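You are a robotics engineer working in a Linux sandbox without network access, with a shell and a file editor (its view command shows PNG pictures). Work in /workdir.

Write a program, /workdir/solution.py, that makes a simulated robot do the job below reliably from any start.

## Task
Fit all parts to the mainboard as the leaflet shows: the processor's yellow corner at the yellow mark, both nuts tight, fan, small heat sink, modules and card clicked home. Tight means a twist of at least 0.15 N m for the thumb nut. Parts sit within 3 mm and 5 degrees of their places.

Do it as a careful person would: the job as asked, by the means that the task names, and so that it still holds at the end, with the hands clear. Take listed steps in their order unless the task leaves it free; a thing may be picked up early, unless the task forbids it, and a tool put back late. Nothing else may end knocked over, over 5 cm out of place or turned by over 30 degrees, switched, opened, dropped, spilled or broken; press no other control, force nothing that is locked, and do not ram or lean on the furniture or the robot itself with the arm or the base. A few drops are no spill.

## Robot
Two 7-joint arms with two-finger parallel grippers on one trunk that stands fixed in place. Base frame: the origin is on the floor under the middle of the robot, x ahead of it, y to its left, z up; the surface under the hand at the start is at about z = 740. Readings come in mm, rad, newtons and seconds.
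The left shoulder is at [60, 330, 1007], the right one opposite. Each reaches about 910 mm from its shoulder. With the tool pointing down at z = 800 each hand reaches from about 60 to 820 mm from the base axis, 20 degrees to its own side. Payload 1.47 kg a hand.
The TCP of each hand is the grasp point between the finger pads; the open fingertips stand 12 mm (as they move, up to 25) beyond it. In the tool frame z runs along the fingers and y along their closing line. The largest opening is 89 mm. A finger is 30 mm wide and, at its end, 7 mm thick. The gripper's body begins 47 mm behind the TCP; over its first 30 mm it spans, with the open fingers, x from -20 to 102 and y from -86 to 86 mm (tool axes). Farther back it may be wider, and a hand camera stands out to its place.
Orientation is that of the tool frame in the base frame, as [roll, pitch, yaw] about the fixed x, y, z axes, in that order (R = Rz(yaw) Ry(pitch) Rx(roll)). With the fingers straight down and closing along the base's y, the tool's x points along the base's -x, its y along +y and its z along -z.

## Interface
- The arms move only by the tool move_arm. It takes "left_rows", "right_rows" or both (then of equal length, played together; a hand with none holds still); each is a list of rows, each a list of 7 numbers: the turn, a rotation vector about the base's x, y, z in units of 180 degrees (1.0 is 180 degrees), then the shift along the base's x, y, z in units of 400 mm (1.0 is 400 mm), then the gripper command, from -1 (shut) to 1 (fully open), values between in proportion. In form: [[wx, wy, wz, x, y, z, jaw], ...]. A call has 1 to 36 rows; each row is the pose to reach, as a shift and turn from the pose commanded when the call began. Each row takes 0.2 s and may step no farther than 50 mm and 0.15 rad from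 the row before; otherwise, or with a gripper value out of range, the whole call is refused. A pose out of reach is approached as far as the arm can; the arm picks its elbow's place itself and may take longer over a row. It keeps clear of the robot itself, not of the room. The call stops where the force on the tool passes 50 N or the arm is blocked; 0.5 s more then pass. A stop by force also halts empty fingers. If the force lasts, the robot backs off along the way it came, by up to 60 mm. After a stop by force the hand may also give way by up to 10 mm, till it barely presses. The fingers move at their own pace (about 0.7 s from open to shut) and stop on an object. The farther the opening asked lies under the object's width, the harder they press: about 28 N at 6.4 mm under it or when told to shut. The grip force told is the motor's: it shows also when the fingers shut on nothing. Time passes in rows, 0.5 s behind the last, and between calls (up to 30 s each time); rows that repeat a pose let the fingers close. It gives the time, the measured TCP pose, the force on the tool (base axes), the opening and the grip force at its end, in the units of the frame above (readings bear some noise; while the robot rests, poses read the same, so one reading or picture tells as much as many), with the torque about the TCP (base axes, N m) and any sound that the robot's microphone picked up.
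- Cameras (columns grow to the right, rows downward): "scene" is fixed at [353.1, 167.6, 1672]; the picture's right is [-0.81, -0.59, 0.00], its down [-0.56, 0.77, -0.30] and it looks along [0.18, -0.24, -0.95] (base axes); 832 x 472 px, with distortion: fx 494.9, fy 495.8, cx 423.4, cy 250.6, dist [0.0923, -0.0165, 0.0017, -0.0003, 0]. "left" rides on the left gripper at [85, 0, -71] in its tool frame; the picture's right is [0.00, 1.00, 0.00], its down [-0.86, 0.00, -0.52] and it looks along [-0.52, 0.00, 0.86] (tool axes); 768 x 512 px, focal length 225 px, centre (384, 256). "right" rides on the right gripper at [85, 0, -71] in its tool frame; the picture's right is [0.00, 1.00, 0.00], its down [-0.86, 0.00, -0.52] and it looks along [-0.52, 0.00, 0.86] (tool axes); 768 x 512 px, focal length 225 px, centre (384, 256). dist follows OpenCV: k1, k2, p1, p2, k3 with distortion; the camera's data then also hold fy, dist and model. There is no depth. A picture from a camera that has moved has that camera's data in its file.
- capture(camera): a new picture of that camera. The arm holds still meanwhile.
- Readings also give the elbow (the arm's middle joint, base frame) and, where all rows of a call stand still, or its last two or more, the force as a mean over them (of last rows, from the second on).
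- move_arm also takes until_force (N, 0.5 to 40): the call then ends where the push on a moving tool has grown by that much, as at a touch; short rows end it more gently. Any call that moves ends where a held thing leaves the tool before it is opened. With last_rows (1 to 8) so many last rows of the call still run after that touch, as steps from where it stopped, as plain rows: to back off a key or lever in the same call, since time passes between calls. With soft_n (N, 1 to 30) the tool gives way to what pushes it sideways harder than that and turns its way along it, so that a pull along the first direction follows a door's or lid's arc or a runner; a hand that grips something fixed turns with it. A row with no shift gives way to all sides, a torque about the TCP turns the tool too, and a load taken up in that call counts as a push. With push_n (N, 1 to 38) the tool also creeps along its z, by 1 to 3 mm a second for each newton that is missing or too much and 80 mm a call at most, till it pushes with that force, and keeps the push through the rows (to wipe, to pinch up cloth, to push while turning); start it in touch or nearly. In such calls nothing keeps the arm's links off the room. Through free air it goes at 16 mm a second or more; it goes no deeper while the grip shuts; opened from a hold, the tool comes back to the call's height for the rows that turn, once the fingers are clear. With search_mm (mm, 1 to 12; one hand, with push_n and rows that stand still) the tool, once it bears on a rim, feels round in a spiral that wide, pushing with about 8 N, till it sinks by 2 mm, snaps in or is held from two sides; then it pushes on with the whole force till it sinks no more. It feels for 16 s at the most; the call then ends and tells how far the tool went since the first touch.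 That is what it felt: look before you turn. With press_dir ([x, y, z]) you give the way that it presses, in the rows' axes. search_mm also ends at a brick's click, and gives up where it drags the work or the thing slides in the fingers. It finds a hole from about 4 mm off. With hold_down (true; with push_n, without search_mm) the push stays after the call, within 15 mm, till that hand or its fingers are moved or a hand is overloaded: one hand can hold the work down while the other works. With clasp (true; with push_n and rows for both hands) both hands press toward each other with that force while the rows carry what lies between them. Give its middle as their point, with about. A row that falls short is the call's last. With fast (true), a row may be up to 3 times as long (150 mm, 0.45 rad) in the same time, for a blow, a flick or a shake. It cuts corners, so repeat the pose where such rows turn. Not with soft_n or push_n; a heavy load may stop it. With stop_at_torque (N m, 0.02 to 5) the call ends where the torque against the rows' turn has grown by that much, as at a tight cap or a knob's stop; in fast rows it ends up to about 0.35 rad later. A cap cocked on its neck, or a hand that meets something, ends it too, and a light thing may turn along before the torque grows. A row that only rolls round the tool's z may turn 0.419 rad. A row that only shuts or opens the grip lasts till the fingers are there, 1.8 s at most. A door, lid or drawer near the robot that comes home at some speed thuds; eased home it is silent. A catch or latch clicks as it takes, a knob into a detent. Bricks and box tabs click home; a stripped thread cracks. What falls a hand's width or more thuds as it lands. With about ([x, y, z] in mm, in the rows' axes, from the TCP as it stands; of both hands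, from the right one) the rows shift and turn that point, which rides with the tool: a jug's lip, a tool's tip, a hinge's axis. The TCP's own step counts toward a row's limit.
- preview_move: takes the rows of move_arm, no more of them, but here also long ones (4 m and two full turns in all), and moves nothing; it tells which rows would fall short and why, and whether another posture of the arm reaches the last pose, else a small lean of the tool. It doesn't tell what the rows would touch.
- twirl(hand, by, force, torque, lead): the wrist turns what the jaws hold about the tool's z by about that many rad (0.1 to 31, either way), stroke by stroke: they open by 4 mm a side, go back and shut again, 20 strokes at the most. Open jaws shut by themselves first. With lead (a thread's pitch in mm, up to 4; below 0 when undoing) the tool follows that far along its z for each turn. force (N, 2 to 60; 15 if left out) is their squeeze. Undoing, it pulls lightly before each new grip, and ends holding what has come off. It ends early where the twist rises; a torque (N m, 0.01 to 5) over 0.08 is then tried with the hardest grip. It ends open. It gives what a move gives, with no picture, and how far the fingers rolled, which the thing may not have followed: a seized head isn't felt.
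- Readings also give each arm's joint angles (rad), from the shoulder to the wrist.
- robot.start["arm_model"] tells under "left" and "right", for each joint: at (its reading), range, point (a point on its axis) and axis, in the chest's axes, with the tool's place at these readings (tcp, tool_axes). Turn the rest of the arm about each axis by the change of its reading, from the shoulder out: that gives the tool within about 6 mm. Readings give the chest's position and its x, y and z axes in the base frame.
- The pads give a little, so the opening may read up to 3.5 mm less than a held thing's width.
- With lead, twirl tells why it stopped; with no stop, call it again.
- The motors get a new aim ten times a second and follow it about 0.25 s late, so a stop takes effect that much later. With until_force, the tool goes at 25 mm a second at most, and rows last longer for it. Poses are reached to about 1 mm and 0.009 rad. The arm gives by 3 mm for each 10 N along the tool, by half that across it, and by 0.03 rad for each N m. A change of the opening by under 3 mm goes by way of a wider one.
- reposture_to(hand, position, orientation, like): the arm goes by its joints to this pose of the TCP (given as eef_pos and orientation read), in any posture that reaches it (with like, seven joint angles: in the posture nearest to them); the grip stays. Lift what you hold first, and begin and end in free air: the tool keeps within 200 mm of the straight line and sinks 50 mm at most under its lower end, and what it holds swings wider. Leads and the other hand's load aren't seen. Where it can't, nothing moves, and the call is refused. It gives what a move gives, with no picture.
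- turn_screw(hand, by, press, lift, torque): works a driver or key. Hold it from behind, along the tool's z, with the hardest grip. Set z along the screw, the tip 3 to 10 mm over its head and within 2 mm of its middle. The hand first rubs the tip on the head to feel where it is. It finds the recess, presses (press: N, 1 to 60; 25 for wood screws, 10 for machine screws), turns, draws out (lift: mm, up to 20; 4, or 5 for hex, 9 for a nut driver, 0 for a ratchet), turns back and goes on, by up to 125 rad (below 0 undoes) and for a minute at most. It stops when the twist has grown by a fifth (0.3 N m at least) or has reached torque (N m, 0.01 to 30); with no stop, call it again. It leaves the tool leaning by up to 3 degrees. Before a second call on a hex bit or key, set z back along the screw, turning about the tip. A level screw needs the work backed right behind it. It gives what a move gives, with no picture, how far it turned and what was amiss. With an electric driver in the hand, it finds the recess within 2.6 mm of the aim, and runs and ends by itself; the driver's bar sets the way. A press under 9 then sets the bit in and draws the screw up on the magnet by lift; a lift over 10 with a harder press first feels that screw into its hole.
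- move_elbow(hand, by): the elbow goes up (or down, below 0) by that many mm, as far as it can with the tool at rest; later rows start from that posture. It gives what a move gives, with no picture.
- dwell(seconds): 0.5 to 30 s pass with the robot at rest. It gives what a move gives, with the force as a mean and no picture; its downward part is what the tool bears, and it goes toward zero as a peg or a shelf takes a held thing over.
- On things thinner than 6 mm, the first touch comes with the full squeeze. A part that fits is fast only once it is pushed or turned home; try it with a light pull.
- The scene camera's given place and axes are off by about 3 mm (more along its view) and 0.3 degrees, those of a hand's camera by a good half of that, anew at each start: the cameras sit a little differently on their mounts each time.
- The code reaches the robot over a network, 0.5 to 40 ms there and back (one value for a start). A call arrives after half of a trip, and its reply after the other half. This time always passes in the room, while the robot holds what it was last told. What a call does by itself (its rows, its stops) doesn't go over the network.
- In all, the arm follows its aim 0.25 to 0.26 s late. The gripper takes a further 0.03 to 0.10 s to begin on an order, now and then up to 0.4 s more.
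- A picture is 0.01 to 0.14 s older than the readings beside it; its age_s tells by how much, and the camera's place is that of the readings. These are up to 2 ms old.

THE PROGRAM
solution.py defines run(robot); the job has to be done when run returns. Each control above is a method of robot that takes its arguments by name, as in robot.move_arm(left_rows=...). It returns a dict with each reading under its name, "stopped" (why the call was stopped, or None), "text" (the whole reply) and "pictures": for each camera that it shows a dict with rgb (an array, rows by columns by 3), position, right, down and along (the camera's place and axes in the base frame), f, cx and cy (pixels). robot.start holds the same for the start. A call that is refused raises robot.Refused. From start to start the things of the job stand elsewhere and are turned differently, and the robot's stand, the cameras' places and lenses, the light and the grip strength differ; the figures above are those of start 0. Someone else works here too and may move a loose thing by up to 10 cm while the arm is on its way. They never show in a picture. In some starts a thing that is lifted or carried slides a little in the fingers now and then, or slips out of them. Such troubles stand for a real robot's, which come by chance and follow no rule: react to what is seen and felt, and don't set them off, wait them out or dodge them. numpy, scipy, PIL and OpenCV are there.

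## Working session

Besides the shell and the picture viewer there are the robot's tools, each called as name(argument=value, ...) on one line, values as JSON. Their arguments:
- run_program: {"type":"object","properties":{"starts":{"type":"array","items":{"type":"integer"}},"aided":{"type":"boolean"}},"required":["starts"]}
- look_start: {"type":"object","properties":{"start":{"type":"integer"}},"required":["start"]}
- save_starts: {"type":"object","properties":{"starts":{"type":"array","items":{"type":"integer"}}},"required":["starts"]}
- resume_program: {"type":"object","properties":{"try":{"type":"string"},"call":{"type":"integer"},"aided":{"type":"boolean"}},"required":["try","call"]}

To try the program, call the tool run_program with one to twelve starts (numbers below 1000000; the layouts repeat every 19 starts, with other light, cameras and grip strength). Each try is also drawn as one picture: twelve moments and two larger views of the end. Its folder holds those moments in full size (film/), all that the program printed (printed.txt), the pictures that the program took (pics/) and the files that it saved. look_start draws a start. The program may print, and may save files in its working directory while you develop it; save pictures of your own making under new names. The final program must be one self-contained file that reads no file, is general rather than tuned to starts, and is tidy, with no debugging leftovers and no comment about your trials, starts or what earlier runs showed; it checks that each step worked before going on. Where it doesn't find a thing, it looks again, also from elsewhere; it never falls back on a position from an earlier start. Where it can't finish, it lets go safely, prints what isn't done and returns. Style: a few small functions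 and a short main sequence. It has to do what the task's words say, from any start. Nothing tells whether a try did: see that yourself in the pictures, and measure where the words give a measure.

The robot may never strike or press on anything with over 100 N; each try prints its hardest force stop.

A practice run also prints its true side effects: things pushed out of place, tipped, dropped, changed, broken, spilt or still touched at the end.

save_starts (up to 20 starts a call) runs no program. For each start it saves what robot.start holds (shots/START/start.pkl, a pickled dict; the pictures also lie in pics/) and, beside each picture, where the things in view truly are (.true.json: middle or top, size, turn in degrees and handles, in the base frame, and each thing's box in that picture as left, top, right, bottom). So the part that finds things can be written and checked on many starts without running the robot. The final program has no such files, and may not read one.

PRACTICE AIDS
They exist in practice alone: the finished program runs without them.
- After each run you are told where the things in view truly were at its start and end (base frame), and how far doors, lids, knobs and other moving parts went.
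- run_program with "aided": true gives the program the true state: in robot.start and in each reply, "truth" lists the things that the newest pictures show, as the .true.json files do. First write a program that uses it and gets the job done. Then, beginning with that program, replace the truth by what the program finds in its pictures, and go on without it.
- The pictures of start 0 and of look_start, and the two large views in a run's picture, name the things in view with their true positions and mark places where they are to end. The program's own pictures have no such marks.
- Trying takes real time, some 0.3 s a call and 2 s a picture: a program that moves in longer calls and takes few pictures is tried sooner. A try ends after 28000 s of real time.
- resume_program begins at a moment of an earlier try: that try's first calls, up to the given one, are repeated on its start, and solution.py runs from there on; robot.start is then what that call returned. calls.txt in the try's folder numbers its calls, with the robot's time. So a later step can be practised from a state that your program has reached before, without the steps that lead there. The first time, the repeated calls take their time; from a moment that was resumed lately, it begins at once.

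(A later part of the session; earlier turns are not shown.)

```bash
cd /workdir; ls; wc -l src/*.py dev/*.py; cat src/a_head.py src/b_shape.py src/c_kit.py
```

```text
dev
pics
runs
shots
solution.py
src
start0
   69 src/a_head.py
  102 src/b_shape.py
  105 src/c_kit.py
  164 src/d_fit.py
   83 src/e_search.py
  135 src/f_arm.py
  114 src/g_bench.py
   52 src/h_plan.py
   44 dev/ba.py
   86 dev/geo.py
   32 dev/lib0.py
   87 dev/lib1.py
   62 dev/measure.py
   15 dev/mont.py
   34 dev/off.py
   39 dev/trace.py
 1223 total
"""Assembles the mainboard kit in the order of its leaflet.

Every thing is described by a few convex solids.  The hand cameras find a thing
by matching its top view, then by fitting its edges.  Each part is picked up,
measured in the fingers, pressed home by force and checked before the next.
Lengths are in mm, angles in degrees unless said otherwise.
"""
import dataclasses
import functools
import itertools
import math

import cv2
import numpy as np
from scipy.spatial.transform import Rotation

TABLE_Z = 740.0


class Trouble(Exception):
    """A step did not work."""


class Lost(Trouble):
    """A part is not where it was thought to be."""


# ---------------------------------------------------------------- poses

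def pose(x=0.0, y=0.0, z=0.0, yaw=0.0, pitch=0.0, roll=0.0):
    frame = np.eye(4)
    frame[:3, :3] = Rotation.from_euler("xyz", [roll, pitch, yaw], degrees=True).as_matrix()
    frame[:3, 3] = x, y, z
    return frame


def nudge(step):
    """The pose of a small shift (3 values) and rotation vector (3 values)."""
    frame = np.eye(4)
    frame[:3, :3] = cv2.Rodrigues(np.radians(step[3:6]))[0]
    frame[:3, 3] = step[:3]
    return frame


def gap(a, b):
    """Shift and rotation vector from pose a to pose b, in a's axes."""
    between = inv(a) @ b
    return np.r_[between[:3, 3], Rotation.from_matrix(between[:3, :3]).as_rotvec(degrees=True)]


def moved(frame, points):
    return np.asarray(points, float) @ frame[:3, :3].T + frame[:3, 3]


def raised(frame, height):
    return pose(z=height) @ frame


def yaw_of(frame):
    return math.degrees(math.atan2(-frame[0, 1], frame[1, 1]))


def unit(vectors):
    return vectors / np.maximum(np.linalg.norm(vectors, axis=-1, keepdims=True), 1e-9)


inv, norm = np.linalg.inv, np.linalg.norm


# ---------------------------------------------------------------- shapes

GREY, WHITE, STEEL, ALLOY = (165, 165, 160), (220, 212, 190), (205, 203, 197), (140, 138, 133)
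DARK, BLACK, PITCH = (64, 64, 63), (48, 47, 47), (30, 32, 31)
GREEN, YELLOW, BRASS, BROWN = (52, 100, 58), (232, 188, 50), (120, 90, 36), (100, 62, 40)
RED, ORANGE, BLUE, NAVY = (175, 48, 42), (228, 122, 60), (42, 70, 132), (42, 58, 108)


def prism(outline, low, high, colour, standing=False):
    """A convex outline (anticlockwise) drawn out along z, or along y if standing."""
    outline = np.array(outline, float)
    n = len(outline)
    corners = np.vstack([np.c_[outline, np.full(n, low)], np.c_[outline, np.full(n, high)]])
    sides = unit(np.roll(outline, -1, 0) - outline)
    normals = np.vstack([np.c_[sides[:, 1], -sides[:, 0], np.zeros(n)], [0, 0, -1], [0, 0, 1]])
    if standing:
        corners, normals = corners[:, [0, 2, 1]], normals[:, [0, 2, 1]]
    ring = [(i, (i + 1) % n) for i in range(n)]
    edges = ring + [(i + n, j + n) for i, j in ring] + [(i, i + n) for i in range(n)]
    return corners, normals, np.array(edges), colour


def box(x, y, half_x, half_y, low, high, colour, bevel=0.0):
    signs = [(1, -1), (1, 1), (-1, 1), (-1, -1)]
    outline = [(x + a * half_x, y + b * half_y) for a, b in signs]
    if bevel:
        outline = [(x + a * (half_x - bevel * cut), y + b * (half_y - bevel * (1 - cut)))
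                   for a, b in signs for cut in ((1, 0) if a * b < 0 else (0, 1))]
    return prism(outline, low, high, colour)


def disc(x, y, radius, low, high, colour, sides=12, standing=False):
    angles = np.arange(sides) * 2 * np.pi / sides
    radius *= 3 / (1 + 2 * math.cos(math.pi / sides))
    return prism(np.c_[x + radius * np.cos(angles), y + radius * np.sin(angles)], low, high, colour, standing)


class Shape:
    """Coloured convex solids in a thing's own frame, whose origin is under its middle."""

    def __init__(self, solids):
        corners, normals, edges, colours = zip(*solids)
        self.solids = list(solids)
        self.corners = np.vstack(corners)
        self.normals = np.vstack(normals)
        self.offsets = np.hstack([(c @ n.T).max(0) for c, n in zip(corners, normals)])
        firsts = np.cumsum([0] + [len(c) for c in corners])
        self.edges = np.vstack([e + first for e, first in zip(edges, firsts)])
        counts = [len(n) for n in normals]
        self.first_face = np.cumsum([0] + counts[:-1])
        self.owner = np.repeat(np.arange(len(counts)), counts)
        self.colours = np.array(colours, float)[self.owner]
        self.low, self.high = self.corners.min(0), self.corners.max(0)
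        self.dots = np.vstack([np.linspace(a, b, int(norm(b - a) / 7) + 2)[:-1]
                               for a, b in self.corners[self.edges]] + [self.corners])

    def distance(self, points, enough=30.0):
        """How far the nearest of the points is from the solids; below 0 if inside."""
        points = points[((points > self.low - enough) & (points < self.high + enough)).all(1)]
        if not len(points):
            return enough
        return np.maximum.reduceat(points @ self.normals.T - self.offsets, self.first_face, 1).min()

    def cast(self, frame, origin, rays):
        """Range and shaded colour of what each ray meets first."""
        origin, rays = moved(inv(frame), origin), rays @ frame[:3, :3]
        ranges, colours = np.full(len(rays), np.inf), np.zeros((len(rays), 3))
        walls = (np.array([self.low, self.high])[:, None] - origin) / (rays + 1e-12)
        near = np.flatnonzero(walls.min(0).max(1) <= walls.max(0).min(1))
        for some in np.array_split(near, len(near) // 2000 + 1):
            slope = (rays[some] @ self.normals.T + 1e-9).astype(np.float32)
            reach = (self.offsets - self.normals @ origin).astype(np.float32) / slope
            enter = np.where(slope < 0, reach, -np.inf)
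            first = np.maximum.reduceat(enter, self.first_face, 1)
            last = np.minimum.reduceat(np.where(slope > 0, reach, np.inf), self.first_face, 1)
            first[(first > last) | (first < 0)] = np.inf
            face = np.where(self.owner == first.argmin(1)[:, None], enter, -np.inf).argmax(1)
            light = 0.55 + 0.45 * np.clip(self.normals[face] @ frame[2, :3], 0, 1)
            ranges[some], colours[some] = first.min(1), self.colours[face] * light[:, None]
        return ranges, colours


def clearance(shape, frame, scene):
    """The least distance from a placed shape to the table and to a scene."""
    least = moved(frame, shape.corners)[:, 2].min() - TABLE_Z
    for other, other_frame in scene:
        between = inv(other_frame) @ frame
        least = min(least, other.distance(moved(between, shape.dots), 8),
                    shape.distance(moved(inv(between), other.dots), 8))
    return least


def render(scene, origin, rays):
    """Range and colour along rays through a scene, a list of (shape, pose)."""
    ranges, colours = np.full(len(rays), np.inf), np.tile(np.array(GREY, float), (len(rays), 1))
    for shape, frame in scene:
        new_ranges, new_colours = shape.cast(frame, origin, rays)
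        nearer = new_ranges < ranges
        ranges[nearer], colours[nearer] = new_ranges[nearer], new_colours[nearer]
    return ranges, colours


# ---------------------------------------------------------------- the kit

def triangle(x, y, leg, height):
    return prism([(x, y), (x + leg, y), (x, y + leg)], height - 0.5, height, YELLOW)


def both(values=(1,)):
    return [sign * value for value in values for sign in (-1, 1)]


BOARD = Shape(
    [box(0, 0, 89.4, 89.4, 0, 7.6, STEEL, 2), box(0, 0, 85, 85, 9.1, 15.5, GREEN, 1),
     box(0, 18, 26, 26, 15.5, 20, WHITE), triangle(-37.1, -19.1, 14.3, 15.7),
     box(-66, -15, 11, 11, 15.5, 17, DARK), box(62, -20, 9, 6.2, 15.5, 17, DARK),
     box(0, 72, 36.1, 4.25, 15.5, 26, BROWN), box(-68, 58, 12.8, 4.4, 15.5, 27, PITCH),
     box(68, 58, 15, 6.5, 15.5, 26, WHITE)]
    + [box(0, y, 70, 3.9, 15.5, 23.6, PITCH) for y in (-43, -67)]
    + [box(x, y, 1.5, 3.9, 23.6, 32, PITCH) for x in both([68.5]) for y in (-43, -67)]
    + [box(x, 18 + y, 6.5, 6.5, 20, 27.2, WHITE) for x in both([17]) for y in both([17])]
    + [disc(x, y, 2.8, 15.5, 16.5, STEEL, 8) for x in both([79]) for y in both([79])]
    + [disc(x, 18, 4, 15.5, 28.5, BRASS, 6) for x in both([50])]
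    + [disc(x, 18, 2.5, 28.5, 45, STEEL, 6) for x in both([50])])
PARTS_HOLDER = Shape(
    [box(0, 0, 50, 78, 0, 8, BLACK, 3), box(-24, -44, 13, 13, 8, 18, BLACK),
     box(-26, 8, 13.5, 4.9, 8, 17, BLACK), box(0, 54, 15.5, 6.5, 8, 17, BLACK)])
CARD_HOLDER = Shape(
    [box(0, 0, 50, 78, 0, 8, BLACK, 3), box(35, 0, 4, 36, 8, 17, BLACK)]
    + [box(x, 0, 3.9, 70, 8, 15, BLACK) for x in (-35, 0)])
PROCESSOR = Shape(
    [box(0, 0, 20, 20, 2, 4, GREEN), box(0, 0, 18, 18, 0, 2, BRASS), triangle(-19.6, -19.6, 13.2, 4.2),
     prism([(15.8, -15.8), (15.8, 15.8), (-15.8, 15.8), (-15.8, -7.9), (-7.9, -15.8)], 4, 6.85, STEEL)])
LARGE_SINK = Shape(
    [box(0, 0, 25.5, 25.5, 0, 7, DARK), box(0, 0, 58.2, 7.2, 4.6, 5.9, BLACK, 1)]
    + [box(x, 0, 0.5, 26, 7, 25.6, ALLOY) for x in np.linspace(-25.5, 25.5, 13)])
NUT = Shape([disc(0, 0, 10.8, 22.7, 32.5, DARK), disc(0, 0, 4.6, 3, 22.7, BRASS, 8), disc(0, 0, 6.2, 0, 3, BRASS, 8)])
FAN = Shape([box(0, 0, 25, 25, 0, 15, BLACK, 2), disc(0, 0, 10.9, 14, 15.1, YELLOW)])
SMALL_SINK = Shape([box(0, 0, 13, 13, 0, 18, BLUE)])
FLASH = Shape([box(0, 0, 13.6, 3.5, 12, 38, ORANGE), box(0, 0, 12, 3, 0, 12, BLACK),
               box(0, -3.3, 11.4, 0.3, 18, 32, WHITE)])
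CELL = Shape([disc(0, 10, 10, -1.5, 1.5, STEEL, 16, standing=True)])
CARD = Shape([box(0, 0, 45.8, 0.8, 12.5, 58.5, NAVY), box(0, 0, 33, 0.8, 0, 12.5, NAVY),
              box(0, -3.1, 13, 2.3, 21, 44.3, BRASS)])
MEMORY = Shape([box(0, 0, 61.6, 3, 9.7, 32.2, RED), box(0, 0, 66.5, 0.8, 0, 30.5, GREEN),
                box(-31, -2.8, 24, 0.3, 13, 30, WHITE)])


@dataclasses.dataclass(eq=False)
class Thing:
    """Something of the job.  Its place is kept relative to its base: a holder, a hand or the board."""
    name: str
    shape: Shape
    base: object = None
    place: np.ndarray = None
    period: int = 360       # it looks and fits the same after this turn
    ribs: float = 0         # pitch of a pattern along x that can mislead a fit

    @property
    def frame(self):
        return self.place if self.base is None else self.base.frame @ self.place

    @property
    def known(self):
        return self.place is not None and getattr(self.base, "known", True)

    def put(self, frame, base=None):
        self.base, self.place = base, frame if base is None else inv(base.frame) @ frame


@dataclasses.dataclass(eq=False)
class Part(Thing):
    seat: np.ndarray = None  # its pose on the board
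    width: float = 0         # between the fingers
    pinch: tuple = (0, 0)    # y and z of the fingertips' middle
    turns: int = 180         # it can be gripped after each such turn
    tilt: int = 0            # how far the hand may lean on it
    entry: float = 12        # height over the seat where it may first touch the board
    release: float = 0       # height over the seat where the hand has to let go of it
    fastening: str = "click"
    home: tuple = None

    def __post_init__(self):
        self.home = self.base, self.place


def kit():
    """The board, the holders, and the parts in the order of the leaflet."""
    board, rack, stand = Thing("mainboard", BOARD), Thing("parts holder", PARTS_HOLDER), Thing("card holder", CARD_HOLDER)
    parts = [Part("processor", PROCESSOR, rack, pose(-24, -44, 18), seat=pose(0, 18, 20), width=40, pinch=(0, -1),
                  turns=90, release=8.2, fastening="press"),
             Part("large heat sink", LARGE_SINK, period=180, ribs=4.25, seat=pose(0, 18, 26.8), width=51.7,
                  pinch=(0, 7), tilt=30, entry=16, fastening="rest")]
    parts += [Part(f"{which} thumb nut", NUT, rack, pose(30, y, 8), period=30, seat=pose(x, 18, 32.7), width=21.6,
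                   pinch=(0, 20), turns=360, entry=14, release=4.9, fastening="screw")
              for which, y, x in (("first", -6, 50), ("second", -52, -50))]
    parts += [Part("fan", FAN, period=90, seat=pose(0, 18, 51.8), width=50, pinch=(0, 2), turns=90, tilt=20, entry=8),
              Part("small heat sink", SMALL_SINK, period=90, seat=pose(-66, -15, 17), width=26, pinch=(0, 3),
                   turns=90, tilt=45, entry=6),
              Part("flash module", FLASH, rack, pose(0, 54, 8), seat=pose(68, 58, 17), width=7, pinch=(0, 17), tilt=30),
              Part("clock cell", CELL, rack, pose(-26, 8, 8), seat=pose(-68, 58, 16.6), width=3, pinch=(0, 10),
                   tilt=20, release=0.6, fastening="rest"),
              Part("video card", CARD, stand, pose(35, 0, 8, 90, 0, 2), seat=pose(0, 72, 16.8), width=6.2,
                   pinch=(-2.3, 25), tilt=45)]
    parts += [Part(f"{which} memory module", MEMORY, stand, pose(x, 0, 8, 90, 0, 2), seat=pose(0, y, 17), width=6.4,
                   pinch=(0, 14), tilt=20, entry=16) for which, x, y in (("first", 0, -43), ("second", -35, -67))]
    return board, [rack, stand], parts
```

```bash
cd /workdir; cat src/d_fit.py src/e_search.py
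```

```text
# ---------------------------------------------------------------- seeing

OPPONENT = np.array([[1 / 3, 1 / 3, 1 / 3], [1, -1, 0], [0.5, 0.5, -1]])
CLAW = (255, 0, 255)


def fingertip(width):
    """How far the fingertips stand beyond the TCP at an opening."""
    return 55 * math.sqrt(1 - ((width - 18) / 110) ** 2) - 30


@functools.lru_cache(None)
def hand_shape(width):
    """Fingers, links, body and camera in the tool frame."""
    tip, half = fingertip(width), width / 2
    solids = [box(7, 0, 30, 50, -77, -45, CLAW), box(0, 0, 50, 55, -220, -77, CLAW),
              box(84, 0, 22, 30, -110, -47, CLAW)]
    finger = [(0, 0), (7, 0), (13, -30), (0, -37)]
    link = [(13, -30), (42, -58), (42, -90), (10, -90), (3, -37)]
    for side, outline in itertools.product((1, -1), (finger, link)):
        outline = [(side * (half + y), tip + z) for y, z in outline][::-side]
        corners, normals, edges, colour = prism(outline, -15.5, 15.5, CLAW)
        solids.append((corners[:, [2, 0, 1]], normals[:, [2, 0, 1]], edges, colour))
    return Shape(solids)


class View:
    """One picture of a hand camera, with the camera's pose and the hand that hides part of it."""

    def __init__(self, picture, arm):
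        self.image = (picture["rgb"] * arm.gain).astype(np.float32)
        self.hand, self.camera = arm.frame, arm.frame @ arm.mount
        self.focal, self.centre = picture["f"], np.array([picture["cx"], picture["cy"]]) - 0.5
        self.hidden = [(hand_shape(round(arm.width)), arm.frame)]

    def clear(self):
        """For each block of 4 x 4 pixels, whether the hand leaves it free."""
        pixels = grid_over(np.array([(2, 2), self.image.shape[1::-1]]), 4)
        ranges = render(self.hidden, self.camera[:3, 3], self.rays(pixels.reshape(-1, 2)))[0]
        return np.isinf(ranges).reshape(pixels.shape[:2])

    def project(self, points, camera=None):
        local = moved(inv(self.camera if camera is None else camera), points)
        return self.focal * local[..., :2] / np.maximum(local[..., 2:], 1.0) + self.centre

    def rays(self, pixels):
        flat = (pixels - self.centre) / self.focal
        return unit(np.c_[flat, np.ones(len(flat))]) @ self.camera[:3, :3].T

    def inside(self, pixels):
        return ((pixels > 6) & (pixels < np.array(self.image.shape[1::-1]) - 7)).all(-1)

    def sample(self, pixels):
        return cv2.remap(self.image, pixels.astype(np.float32), None, cv2.INTER_LINEAR)

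    def colours(self, points):
        """The colours at a table of points in the room, and which of the points are in sight."""
        pixels = self.project(points)
        seen = self.inside(pixels)
        seen[seen] = self.clear[tuple(pixels[seen].T.astype(int) // 4)]
        return self.sample(pixels), seen


def rarity(kinds):
    """Weights that let a few samples of one kind count beside many of another."""
    _, group, counts = np.unique(np.round(kinds), axis=0, return_inverse=True, return_counts=True)
    return (counts[group] + 4.0) ** -0.5


def visible_edges(shape, frame, view, others, limit=500):
    """Points on the shape's edges where the view should show a clear change of colour."""
    ends = shape.corners[shape.edges]
    seen = view.project(moved(frame, ends))
    lengths = np.minimum(norm(seen[:, 1] - seen[:, 0], axis=1), 600)
    counts = np.round(lengths / max(3.0, lengths.sum() / (6 * limit))).astype(int)
    edge = np.repeat(np.arange(len(ends)), counts)
    share = (np.arange(len(edge)) - np.repeat(np.cumsum(counts) - counts, counts) + 0.5) / counts[edge]
    points = ends[edge, 0] + share[:, None] * (ends[edge, 1] - ends[edge, 0])
    placed = moved(frame, points)
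    pixels = view.project(placed)
    across = unit(seen[edge, 1] - seen[edge, 0]) @ [[0, 1], [-1, 0]]
    scene, eye = [(shape, frame)] + others + view.hidden, view.camera[:3, 3]
    keep = view.inside(pixels)
    keep[keep] = render(scene, eye, view.rays(pixels[keep]))[0] > norm(placed[keep] - eye, axis=1) - 0.4
    points, pixels, across, edge = points[keep], pixels[keep], across[keep], edge[keep]
    a, b, c, d = (render(scene, eye, view.rays(pixels + s * across))[1] for s in (-1.6, -0.2, 0.2, 1.6))
    change, wide = (c - b) @ OPPONENT.T, (d - a) @ OPPONENT.T
    keep = (norm(change, axis=1) > 22) & (norm(wide - change, axis=1) < 0.5 * norm(change, axis=1))
    keep &= (a[:, 1] > 0) & (d[:, 1] > 0)
    kinds = np.c_[change / 30, abs(unit(ends[edge, 1] - ends[edge, 0]))][keep]
    return points[keep], across[keep], change[keep], rarity(kinds)


def edge_evidence(view, pixels, across, change, reach):
    """How strongly each expected change shows, at each half pixel along `across`."""
    steps = np.arange(-reach - 1, reach + 1.1, 0.5)
    line = pixels[:, None] + steps[:, None] * across[:, None]
    along = across[:, None] @ [[0, 1], [-1, 0]]
    profile = sum(view.sample(line + s * along) for s in (-1, 0, 1)) @ OPPONENT.T / 3
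    slope = profile[:, 4:] - profile[:, :-4] + profile[:, 3:-1] - profile[:, 1:-3]
    evidence = np.maximum((slope * unit(change)[:, None]).sum(2), 0)
    evidence *= (evidence / (norm(slope, axis=2) + 1e-6)) ** 2
    return evidence / np.maximum(8, 0.18 * norm(change, axis=1))[:, None]


def edge_peaks(evidence, reach):
    """For each half pixel, the offset and strength (up to 1) of the edge that is nearest to it."""
    before, top, after = evidence[:, :-2], evidence[:, 1:-1], evidence[:, 2:]
    steps = np.arange(-reach + 0.5, reach, 0.5)
    offsets = steps + 0.25 * (after - before) / np.maximum(2 * top - before - after, 1e-6)
    strength = np.minimum(top / 4, 1) * ((top >= before) & (top > after) & (top > 1))
    nearest = (strength[:, None] / (1 + np.square(steps - steps[:, None]) / 2)).argmax(2)
    return np.take_along_axis(offsets, nearest, 1), np.take_along_axis(strength, nearest, 1)


def settle(predict, edges, views, slack, reach):
    """The small step that lays predict(step) on the pictures' edges, and the share that it meets."""
    slack, start = np.array(slack, float), predict(np.zeros(len(slack)))
    offsets, strength = edge_peaks(np.vstack([edge_evidence(view, p, e[1], e[2], reach)
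                                              for view, p, e in zip(views, start, edges)]), reach)
    start, across = np.vstack(start), np.vstack([e[1] for e in edges])
    weights, rows = np.hstack([e[3] for e in edges]), np.arange(len(start))
    slopes = np.array([((np.vstack(predict(d)) - start) * across).sum(1) / 0.05
                       for d in 0.05 * np.eye(len(slack))]).T

    def misses(steps):
        shifts = steps @ slopes.T
        cells = np.clip(np.round(2 * (shifts + reach) - 1).astype(int), 0, offsets.shape[1] - 1)
        return offsets[rows, cells] - shifts, strength[rows, cells]

    steps, dice = np.zeros((1, len(slack))), np.random.default_rng(0)
    spread = np.minimum(slack, reach / np.maximum(abs(slopes).max(0), 1e-6))
    scans = np.vstack([share * np.diag(spread) for share in np.linspace(-1, 1, 41)])
    for blur in (2.0, 1.4, 1.0) if reach > 3 else ():
        scatter = spread * dice.normal(0, 0.4, (600, len(slack)))
        steps = np.vstack([steps, steps[0] + scans, dice.choice(steps, len(scatter)) + scatter])
        miss, strong = misses(steps)
        merit = strong / (1 + np.square(miss / blur)) @ weights / weights.sum()
        steps, spread = steps[np.argsort(0.02 * np.square(steps / slack).sum(1) - merit)[:25]], spread / 2.5
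    step = steps[0]
    for scale in np.geomspace(1.5, 0.4, 8):
        miss, strong = misses(step)
        weight = weights / weights.mean() * (strong > 0) / (1 + np.square(miss / scale)) ** 2
        stiffness = slopes.T @ (slopes * weight[:, None]) + np.diag(2 / np.square(slack))
        step = np.linalg.solve(stiffness, slopes.T @ (weight * (miss + slopes @ step)))
    return step, ((strong > 0) & (abs(miss) < 1)) @ weights / weights.sum()


ON_TABLE = (8, 8, 0.5, 0.001, 0.001, 8)


def fit(shape, frame, views, others=(), slack=ON_TABLE, reaches=(14, 10, 2.5)):
    """The shape's pose refined on the views, and the share of its edges that they confirm."""
    score = 0.0
    for reach in reaches:
        edges = [visible_edges(shape, frame, view, list(others)) for view in views]
        used = [(view, e) for view, e in zip(views, edges) if len(e[0]) >= 8]
        if not used:
            return frame, 0.0
        step, score = settle(lambda s: [v.project(moved(frame @ nudge(s), e[0])) for v, e in used],
                             [e for _, e in used], [v for v, _ in used], slack, reach)
        frame = frame @ nudge(step)
    return frame, score


TABLE_AREA = np.array([[330.0, -440.0], [920.0, 440.0]])


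def tones(colours):
    """Colours as brightness and hue, scaled so that 1 is a clear difference."""
    parts = colours @ OPPONENT.T.astype(np.float32)
    level, hue = parts[..., :1] + 30, parts[..., 1:]
    return np.concatenate([2 * np.log(level), 5 * hue / (level + norm(hue, axis=-1, keepdims=True))], -1)


def match(a, b):
    return np.exp(-0.7 * np.square(a - b).sum(-1))


def grid_over(area, step):
    return np.stack(np.meshgrid(*(np.arange(a, b, step) for a, b in area.T), indexing="ij"), -1)


def lifted(points, height):
    return np.concatenate([points, np.full((*points.shape[:-1], 1), height)], -1)


def table_gain(view):
    """The factors that bring the bare table in a picture to its plain grey."""
    colours, seen = view.colours(lifted(grid_over(np.array([[420, -220], [780, 220]]), 6), TABLE_Z))
    colours = colours[seen & (np.ptp(colours, axis=-1) < 0.25 * colours.mean(-1))]
    bright = np.argsort(colours.sum(1))[len(colours) // 2:len(colours) * 9 // 10]
    return GREY / np.median(colours[bright], 0)


def candidates(group, views, area, period=360, count=4, step=3.0):
    """The poses on the table where a group of shapes, seen from above, best matches the views."""
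    corners = np.vstack([moved(frame, shape.corners) for shape, frame in group])[:, :2]
    extent = np.array([corners.min(0) - 7, corners.max(0) + 7])
    spots = grid_over(extent, math.sqrt(np.ptp(extent, axis=0).prod() / 600)).reshape(-1, 2)
    ranges, colours = render(group, np.array([0, 0, 1e4]), unit(lifted(spots, -1e4)))
    heights = np.round(np.maximum(1e4 - ranges, 0) / 4) * 4
    exposed = (heights - heights[:, None] < 8 + 0.8 * norm(spots - spots[:, None], axis=-1)).all(1)
    spots, heights, colours = spots[exposed], heights[exposed], colours[exposed]
    kinds, kind = np.unique(np.c_[heights, colours], axis=0, return_inverse=True)
    grid, pad = grid_over(area, step), int(norm(spots, axis=1).max() / step) + 2
    fields = []
    for height in np.unique(heights):
        pictured, seen = zip(*(view.colours(lifted(grid, TABLE_Z + height)) for view in views))
        pictured, seen = tones(np.array(pictured)), np.array(seen)
        for colour in kinds[kinds[:, 0] == height, 1:]:
            field = ((match(pictured, tones(colour)) * seen).sum(0) + 0.1) / (seen.sum(0) + 0.5)
            fields.append(np.pad(field.astype(np.float32), pad))
    yaws, weights = np.arange(0, period, min(10, 200 // pad)), rarity(colours)
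    inner = (colours != GREY).any(1).astype(int)
    weights = (weights / np.bincount(inner, weights)[inner]).tolist()
    scores = np.zeros((len(yaws), 2, *grid.shape[:2]), np.float32)
    for score, yaw in zip(scores, yaws):
        cells = np.round(spots @ pose(yaw=yaw)[:2, :2].T / step).astype(int) + pad
        for (i, j), k, half, weight in zip(cells, kind, inner, weights):
            score[half] += weight * fields[k][i:i + grid.shape[0], j:j + grid.shape[1]]
    scores = scores[:, 0] * scores[:, 1] ** 2
    found = []
    for _ in range(count):
        turn, i, j = np.unravel_index(scores.argmax(), scores.shape)
        found.append((pose(*grid[i, j], TABLE_Z, yaws[turn]), float(scores[turn, i, j])))
        alike = abs((yaws - yaws[turn] + period / 2) % period - period / 2) < 50
        scores[alike[:, None, None] & (norm(grid - grid[i, j], axis=-1) < 10 + pad)] = 0
    return found


def likeness(shape, frame, views, others=()):
    """How well the colours in the views agree with the shape, where it should be in sight."""
    total = worth = 0.0
    for view in views:
        corners = view.project(moved(frame, shape.corners))
        extent = np.clip([corners.min(0), corners.max(0) + 1], 0, view.image.shape[1::-1])
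        pixels = grid_over(extent, max(1, math.sqrt(np.ptp(extent, axis=0).prod() / 1500))).reshape(-1, 2)
        eye, rays = view.camera[:3, 3], view.rays(pixels)
        ranges, colours = shape.cast(frame, eye, rays)
        front = view.inside(pixels) & (ranges < render(list(others) + view.hidden, eye, rays)[0])
        if front.sum() > 10:
            agree = match(tones(view.sample(pixels[None, front])[0]), tones(colours[front]))
            weights = rarity(colours[front])
            total, worth = total + agree @ weights, worth + weights.sum()
    return total / (worth + 1)
```

```bash
cd /workdir; cat src/f_arm.py src/g_bench.py src/h_plan.py
```

```text
# ---------------------------------------------------------------- arms

DOWN = pose(yaw=180, roll=180)
LENS = pose(85, 0, -71) @ pose(pitch=-31.15) @ pose(yaw=90)
WRIST_LENGTH, WRIST_OFFSET, FULL_STRETCH = 247.0, 76.0, 644.0
TWIST_RANGE = (-140, 160)
TRAVEL_Z = TABLE_Z + 110


class Arm:
    """One arm: its readings, its moves and its camera."""

    def __init__(self, robot, name):
        self.robot, self.name, self.side = robot, name, 1 if name == "left" else -1
        self.shoulder = np.add(robot.start["chest position"], robot.start["arm_model"][name]["point"][0])
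        self.mount, self.gain = LENS, np.ones(3)
        self.held, self.clicked = None, False
        self.read(robot.start)
        self.aim, self.opening = self.frame, min(self.width, 89.0)

    def read(self, reply):
        self.frame = pose(*reply[self.name + "_eef_pos"], *np.degrees(reply[self.name + "_orientation"])[::-1])
        self.force = np.array(reply.get(self.name + "_mean force", reply[self.name + "_ft_force"]))
        self.torque = np.array(reply[self.name + "_torque"])
        self.width = reply[self.name + "_gripper_width"]
        self.stopped = reply["stopped"] or ""
        self.clicked |= "snap" in str(reply.get("heard"))

    def bearing(self, frame):
        x, y = frame[:2, 3] - self.shoulder[:2]
        return math.degrees(math.atan2(y, x))

    def twist(self, frame):
        """How far the wrist is turned from its middle, where the camera is on the far side."""
        return (self.side * (yaw_of(frame) + 180 - self.bearing(frame)) + 180) % 360 - 180

    def upright(self, x, y, z, twist):
        """A pose with the fingers straight down."""
        return pose(x, y, z, self.bearing(pose(x, y)) + self.side * twist - 180) @ DOWN

    def stretch(self, frame):
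        """The distance from shoulder to wrist that a pose needs."""
        x, y, z = moved(inv(frame), self.shoulder)
        return math.hypot(math.hypot(x, y) - WRIST_OFFSET, z + WRIST_LENGTH)

    def within_reach(self, frame):
        """The pose, leaned toward the shoulder about its lowest point if it is too far away."""
        tip = inv(self.frame) @ self.held.frame if self.held else pose(z=20)
        pivot = pose(*(frame @ tip)[:3, 3], self.bearing(frame))
        for lean in np.arange(0, 45, 0.25):
            leaned = pivot @ pose(pitch=-lean) @ inv(pivot) @ frame
            if self.stretch(leaned) <= FULL_STRETCH:
                break
        return leaned

    def route(self, start, goal, step):
        """Poses on the line between two poses, with the wrist turning the way that it can."""
        turn = self.side * (self.twist(goal) - self.twist(start)) + self.bearing(goal) - self.bearing(start)
        rest = gap(start, pose(yaw=-turn) @ goal)[3:]
        shift = goal[:3, 3] - start[:3, 3]
        count = max(1, math.ceil(max(norm(shift) / step, (abs(turn) + norm(rest)) / 7)))
        frames = []
        for share in np.arange(1, count + 1) / count:
            frame = pose(yaw=share * turn) @ start @ nudge(np.r_[0, 0, 0, share * rest])
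            frame[:3, 3] = start[:3, 3] + share * shift
            frames.append(frame)
        return frames

    def follow(self, frames, **options):
        """Runs through the poses; returns whether the call ran to its end."""
        rows = []
        for frame in frames[:36]:
            turn = Rotation.from_matrix(frame[:3, :3] @ self.aim[:3, :3].T).as_rotvec() / np.pi
            rows.append([*turn.tolist(), *((frame - self.aim)[:3, 3] / 400).tolist(), self.opening / 44.5 - 1])
        self.read(self.robot.move_arm(**{self.name + "_rows": rows}, **options))
        stopped, self.aim = self.stopped, frames[len(rows) - 1]
        if not stopped and norm((self.aim - self.frame)[:3, 3]) > 2 and norm(self.force) < 3:
            self.read(self.robot.dwell(seconds=0.5))
        error = gap(self.aim, self.frame)
        self.aim = self.frame if stopped or norm(error[:3]) > 3 else self.aim @ nudge(0.4 * error)
        trace(self, frames, options)
        self.check_hold()
        return not stopped and (len(frames) <= 36 or self.follow(frames[36:], **options))

    def check_hold(self):
        if self.held and self.width < self.held.width / 2:
            part = self.release()
            raise Lost(f"the {part.name} slipped out of the fingers")

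    def release(self, base=None):
        part, self.held = self.held, None
        part.put(part.frame, base)
        return part

    def shift(self, x, y, z, **options):
        return self.follow([pose(x, y, z) @ self.aim], **options)

    def go(self, *goals, step=40, **options):
        """Moves in straight lines through the poses and comes to rest at the last."""
        frames = [self.aim]
        for goal in goals:
            frames += self.route(frames[-1], self.within_reach(goal), step)
        arrived = self.follow(frames[1:] + frames[-1:], **options)
        if not arrived and not options:
            raise Trouble(f"the {self.name} arm was stopped on its way")
        return arrived

    def travel(self, goal):
        """Goes up, across and down to a pose."""
        hanging = self.frame[2, 3] - self.held.frame[2, 3] if self.held else 25
        height = TRAVEL_Z + hanging
        if norm((goal - self.aim)[:2, 3]) < 15 and norm(gap(self.aim, goal)[3:]) < 10:
            return self.go(goal)
        self.go(*(raised(frame, max(0, height - frame[2, 3])) for frame in (self.aim, goal)), goal)

    def jaws(self, opening):
        self.opening = min(opening, 89.0)
        self.follow([self.aim])

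    def park(self):
        goal = self.upright(400, 320 * self.side, TABLE_Z + 220, np.clip(self.twist(self.aim), -90, 90))
        if norm((goal - self.aim)[:3, 3]) > 10:
            self.travel(goal)

    def look(self):
        self.read(self.robot.dwell(seconds=0.5))
        self.check_hold()
        picture = self.robot.capture(camera=self.name)["pictures"][self.name]
        return View(picture, self)

    def look_at(self, x, y, height, twist):
        self.travel(self.upright(x, y, TABLE_Z + height, twist))
        return self.look()


# ---------------------------------------------------------------- what is where

SURVEYS = [((600, 85, -70), (600, 145, 105)), ((480, 230, 0), (700, 160, 60)), ((450, 60, -110), (680, 60, 120))]
IN_SLOT, IN_HAND = (2, 2, 0.5, 1, 1, 2), (1, 1, 5, 1.5, 1.5, 1)
SURE = 0.45


class Bench:
    """The two arms, and what is known about the things of the job."""

    def __init__(self, robot):
        self.arms = [Arm(robot, "right"), Arm(robot, "left")]
        self.board, holders, self.parts = kit()
        self.things = [self.board, *holders, *self.parts]
        self.area = None

    def scene(self, *without):
        return [(t.shape, t.frame) for t in self.things if t.known and t not in without]

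    def use(self, arm):
        for other in self.arms:
            if other is not arm:
                other.park()

    def judge(self, thing, frame, views, slack=ON_TABLE, reaches=(14, 10, 2.5)):
        """The thing's pose refined from a guess, and how sure the views make it."""
        carried = [t for t in self.things if t.base is thing]
        others = self.scene(thing, *carried) + [(t.shape, frame @ t.place) for t in carried]
        best = fit(thing.shape, frame, views, others, slack, reaches)
        while thing.ribs and slack[0] > thing.ribs:
            beside = [fit(thing.shape, best[0] @ pose(x), views, others, slack, (2.5,)) for x in both([thing.ribs])]
            if max(score for _, score in beside) < best[1] + 0.02:
                break
            best = max(beside, key=lambda found: found[1])
        like = likeness(thing.shape, best[0], views, others)
        note('judge', thing.name, desc(best[0]), 'moved', gap(frame, best[0]).round(1), f'edges {best[1]:.2f} like {like:.2f}')
        return best[0], best[1] * min(1, like / 0.4)

    def confirm(self, thing, views, slack=ON_TABLE, reaches=(14, 10, 2.5)):
        """Whether the views show the thing about where it was; if so its pose is corrected."""
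        frame, sure = self.judge(thing, thing.frame, views, slack, reaches)
        if sure > SURE:
            thing.put(frame, thing.base)
        note('   ', truth_of(thing))
        return sure > SURE

    def search(self, thing, views, area):
        """Looks for a thing that stands on the table somewhere in an area."""
        group = [(thing.shape, np.eye(4))] + [(t.shape, t.place) for t in self.things if t.base is thing]
        found = [(*self.judge(thing, guess, views), merit)
                 for guess, merit in candidates(group, views, area, thing.period, 3)]
        frame, sure, _ = max(found, key=lambda f: f[1] * f[2])
        if sure > SURE - 0.05:
            thing.put(frame)
        return sure > SURE - 0.05

    def survey(self, wanted):
        """Looks over the whole table, from more and more places, until the things are found."""
        views = []
        for stations in SURVEYS:
            for arm in self.arms:
                self.use(arm)
                new = [arm.look_at(x, y * arm.side, 230, twist) for x, y, twist in stations]
                gain = np.mean([table_gain(view) for view in new], 0).astype(np.float32)
                arm.gain = arm.gain * gain
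                for view in new:
                    view.image *= gain
                views += new
            wanted = [thing for thing in wanted if not self.search(thing, views, TABLE_AREA)]
            if not wanted:
                return
        raise Trouble("not found: " + ", ".join(thing.name for thing in wanted))

    def calibrate(self, arm):
        """Corrects the camera's place on the hand, from the board seen with the hand turned three ways."""
        self.use(arm)
        views = [arm.look_at(*self.board.frame[:2, 3], 130, twist) for twist in (90, 0, -90)]
        frame, mount, others = self.board.frame, arm.mount, self.scene(self.board)
        for reach in (8, 6, 4, 2.5, 2.5):
            edges = [visible_edges(BOARD, frame, view, others) for view in views]
            step, score = settle(
                lambda s: [v.project(moved(frame @ pose(s[0], s[1], 0, s[2]), e[0]), v.camera @ nudge(s[3:]))
                           for v, e in zip(views, edges)], edges, views, (3, 3, 1, 2, 2, 2, 0.2, 0.2, 0.2), reach)
            frame, mount = frame @ pose(step[0], step[1], 0, step[2]), mount @ nudge(step[3:])
            for view in views:
                view.camera = view.hand @ mount
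        note('calibrate', arm.name, gap(LENS, mount), f'{score:.2f}', desc(frame))
        if score > 0.55:
            arm.mount = mount
            self.board.put(frame)
        return score > 0.55

    def get_bearings(self):
        self.survey([thing for thing in self.things if thing.base is None])
        corners = np.vstack([moved(frame, shape.corners) for shape, frame in self.scene()])
        self.area = np.array([corners.min(0), corners.max(0)])[:, :2]
        for arm in self.arms[::-1]:
            if not self.calibrate(arm):
                self.find_again(self.board, arm)
                self.calibrate(arm)

    def find_again(self, thing, arm):
        """Finds a thing that has been moved or dropped, first near where it was."""
        spot = thing.frame[:2, 3]
        views = [arm.look_at(*spot, 190, twist) for twist in (-80, 80)]
        for base, place in [thing.home, (self.board, thing.seat)] if isinstance(thing, Part) else []:
            if base is not None and self.confirm(base, views):
                frame, sure = self.judge(thing, base.frame @ place, views, IN_SLOT, (6, 2.5))
                if sure > SURE:
                    return thing.put(frame, base)
        if not self.search(thing, views, spot + [[-160], [160]]):
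            self.survey([thing])


# ---------------------------------------------------------------- choosing grips

PLAY = 11  # how much wider than a part the fingers open


def grips(part):
    """The hand's poses in the part's frame, each with its cost."""
    for tilt in range(-part.tilt, part.tilt + 1, 5):
        height = part.pinch[1] + 15 * abs(math.sin(math.radians(tilt)))
        for turn in range(0, 360, min(part.turns, part.period)):
            tips = pose(0, part.pinch[0], height, turn) @ pose(pitch=tilt) @ DOWN
            yield tips @ pose(z=-fingertip(part.width)), abs(tilt) / 5


def effort(bench, arm, hand, opening, *without):
    """How awkward it is to come down to a hand pose: infinite if out of reach or in collision."""
    stretch, twist = arm.stretch(hand), arm.twist(hand)
    if stretch > FULL_STRETCH + 12 or not TWIST_RANGE[0] < twist < TWIST_RANGE[1]:
        return math.inf
    shape, scene = hand_shape(round(opening)), bench.scene(*without)
    room = min(clearance(shape, raised(hand, height), scene) for height in (0, 20))
    if room < 0:
        return math.inf
    x, y, height = moved(raised(hand, -TABLE_Z), shape.corners).T
    (_, right), (far, left) = bench.area
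    beyond = max(0, *(x - far - 10 - height / 2), *(np.maximum(right - y, y - left)[height < 100] - 25))
    return (max(0, stretch - FULL_STRETCH + 4) / 2 + stretch / 200 + (twist / 130) ** 2
            + max(0, 2 - room) + beyond / 4)


def best_move(bench, part, start, goals):
    """Cost, arm, grip and goal of the easiest way to carry the part from a pose to one of several."""
    best, opening = (math.inf, None, None, None), part.width + PLAY
    for (grip, cost), arm in itertools.product(sorted(grips(part), key=lambda g: g[1]), bench.arms):
        if cost < best[0]:
            cost += effort(bench, arm, start @ grip, opening, part)
        for goal in goals if cost < best[0] else ():
            total = cost + effort(bench, arm, goal @ grip, opening - 4, part)
            if total < best[0]:
                best = total, arm, grip, goal
    return best


def plan(bench, part):
    """Arm, grip and goal for the part: its seat if it can go there in one move, else a spot on the table."""
    seats = [raised(bench.board.frame @ part.seat @ pose(yaw=turn), part.release + 0.5)
             for turn in range(0, 360, part.period)]
    cost, arm, grip, goal = best_move(bench, part, part.frame, seats)
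    note('plan', part.name, f'{cost:.1f}', arm and arm.name, grip is not None and (gap(DOWN, grip)[3:].round(), [(round(arm.stretch(f @ grip)), round(arm.twist(f @ grip))) for f in (part.frame, goal)]))
    return cost, arm, grip, goal
```

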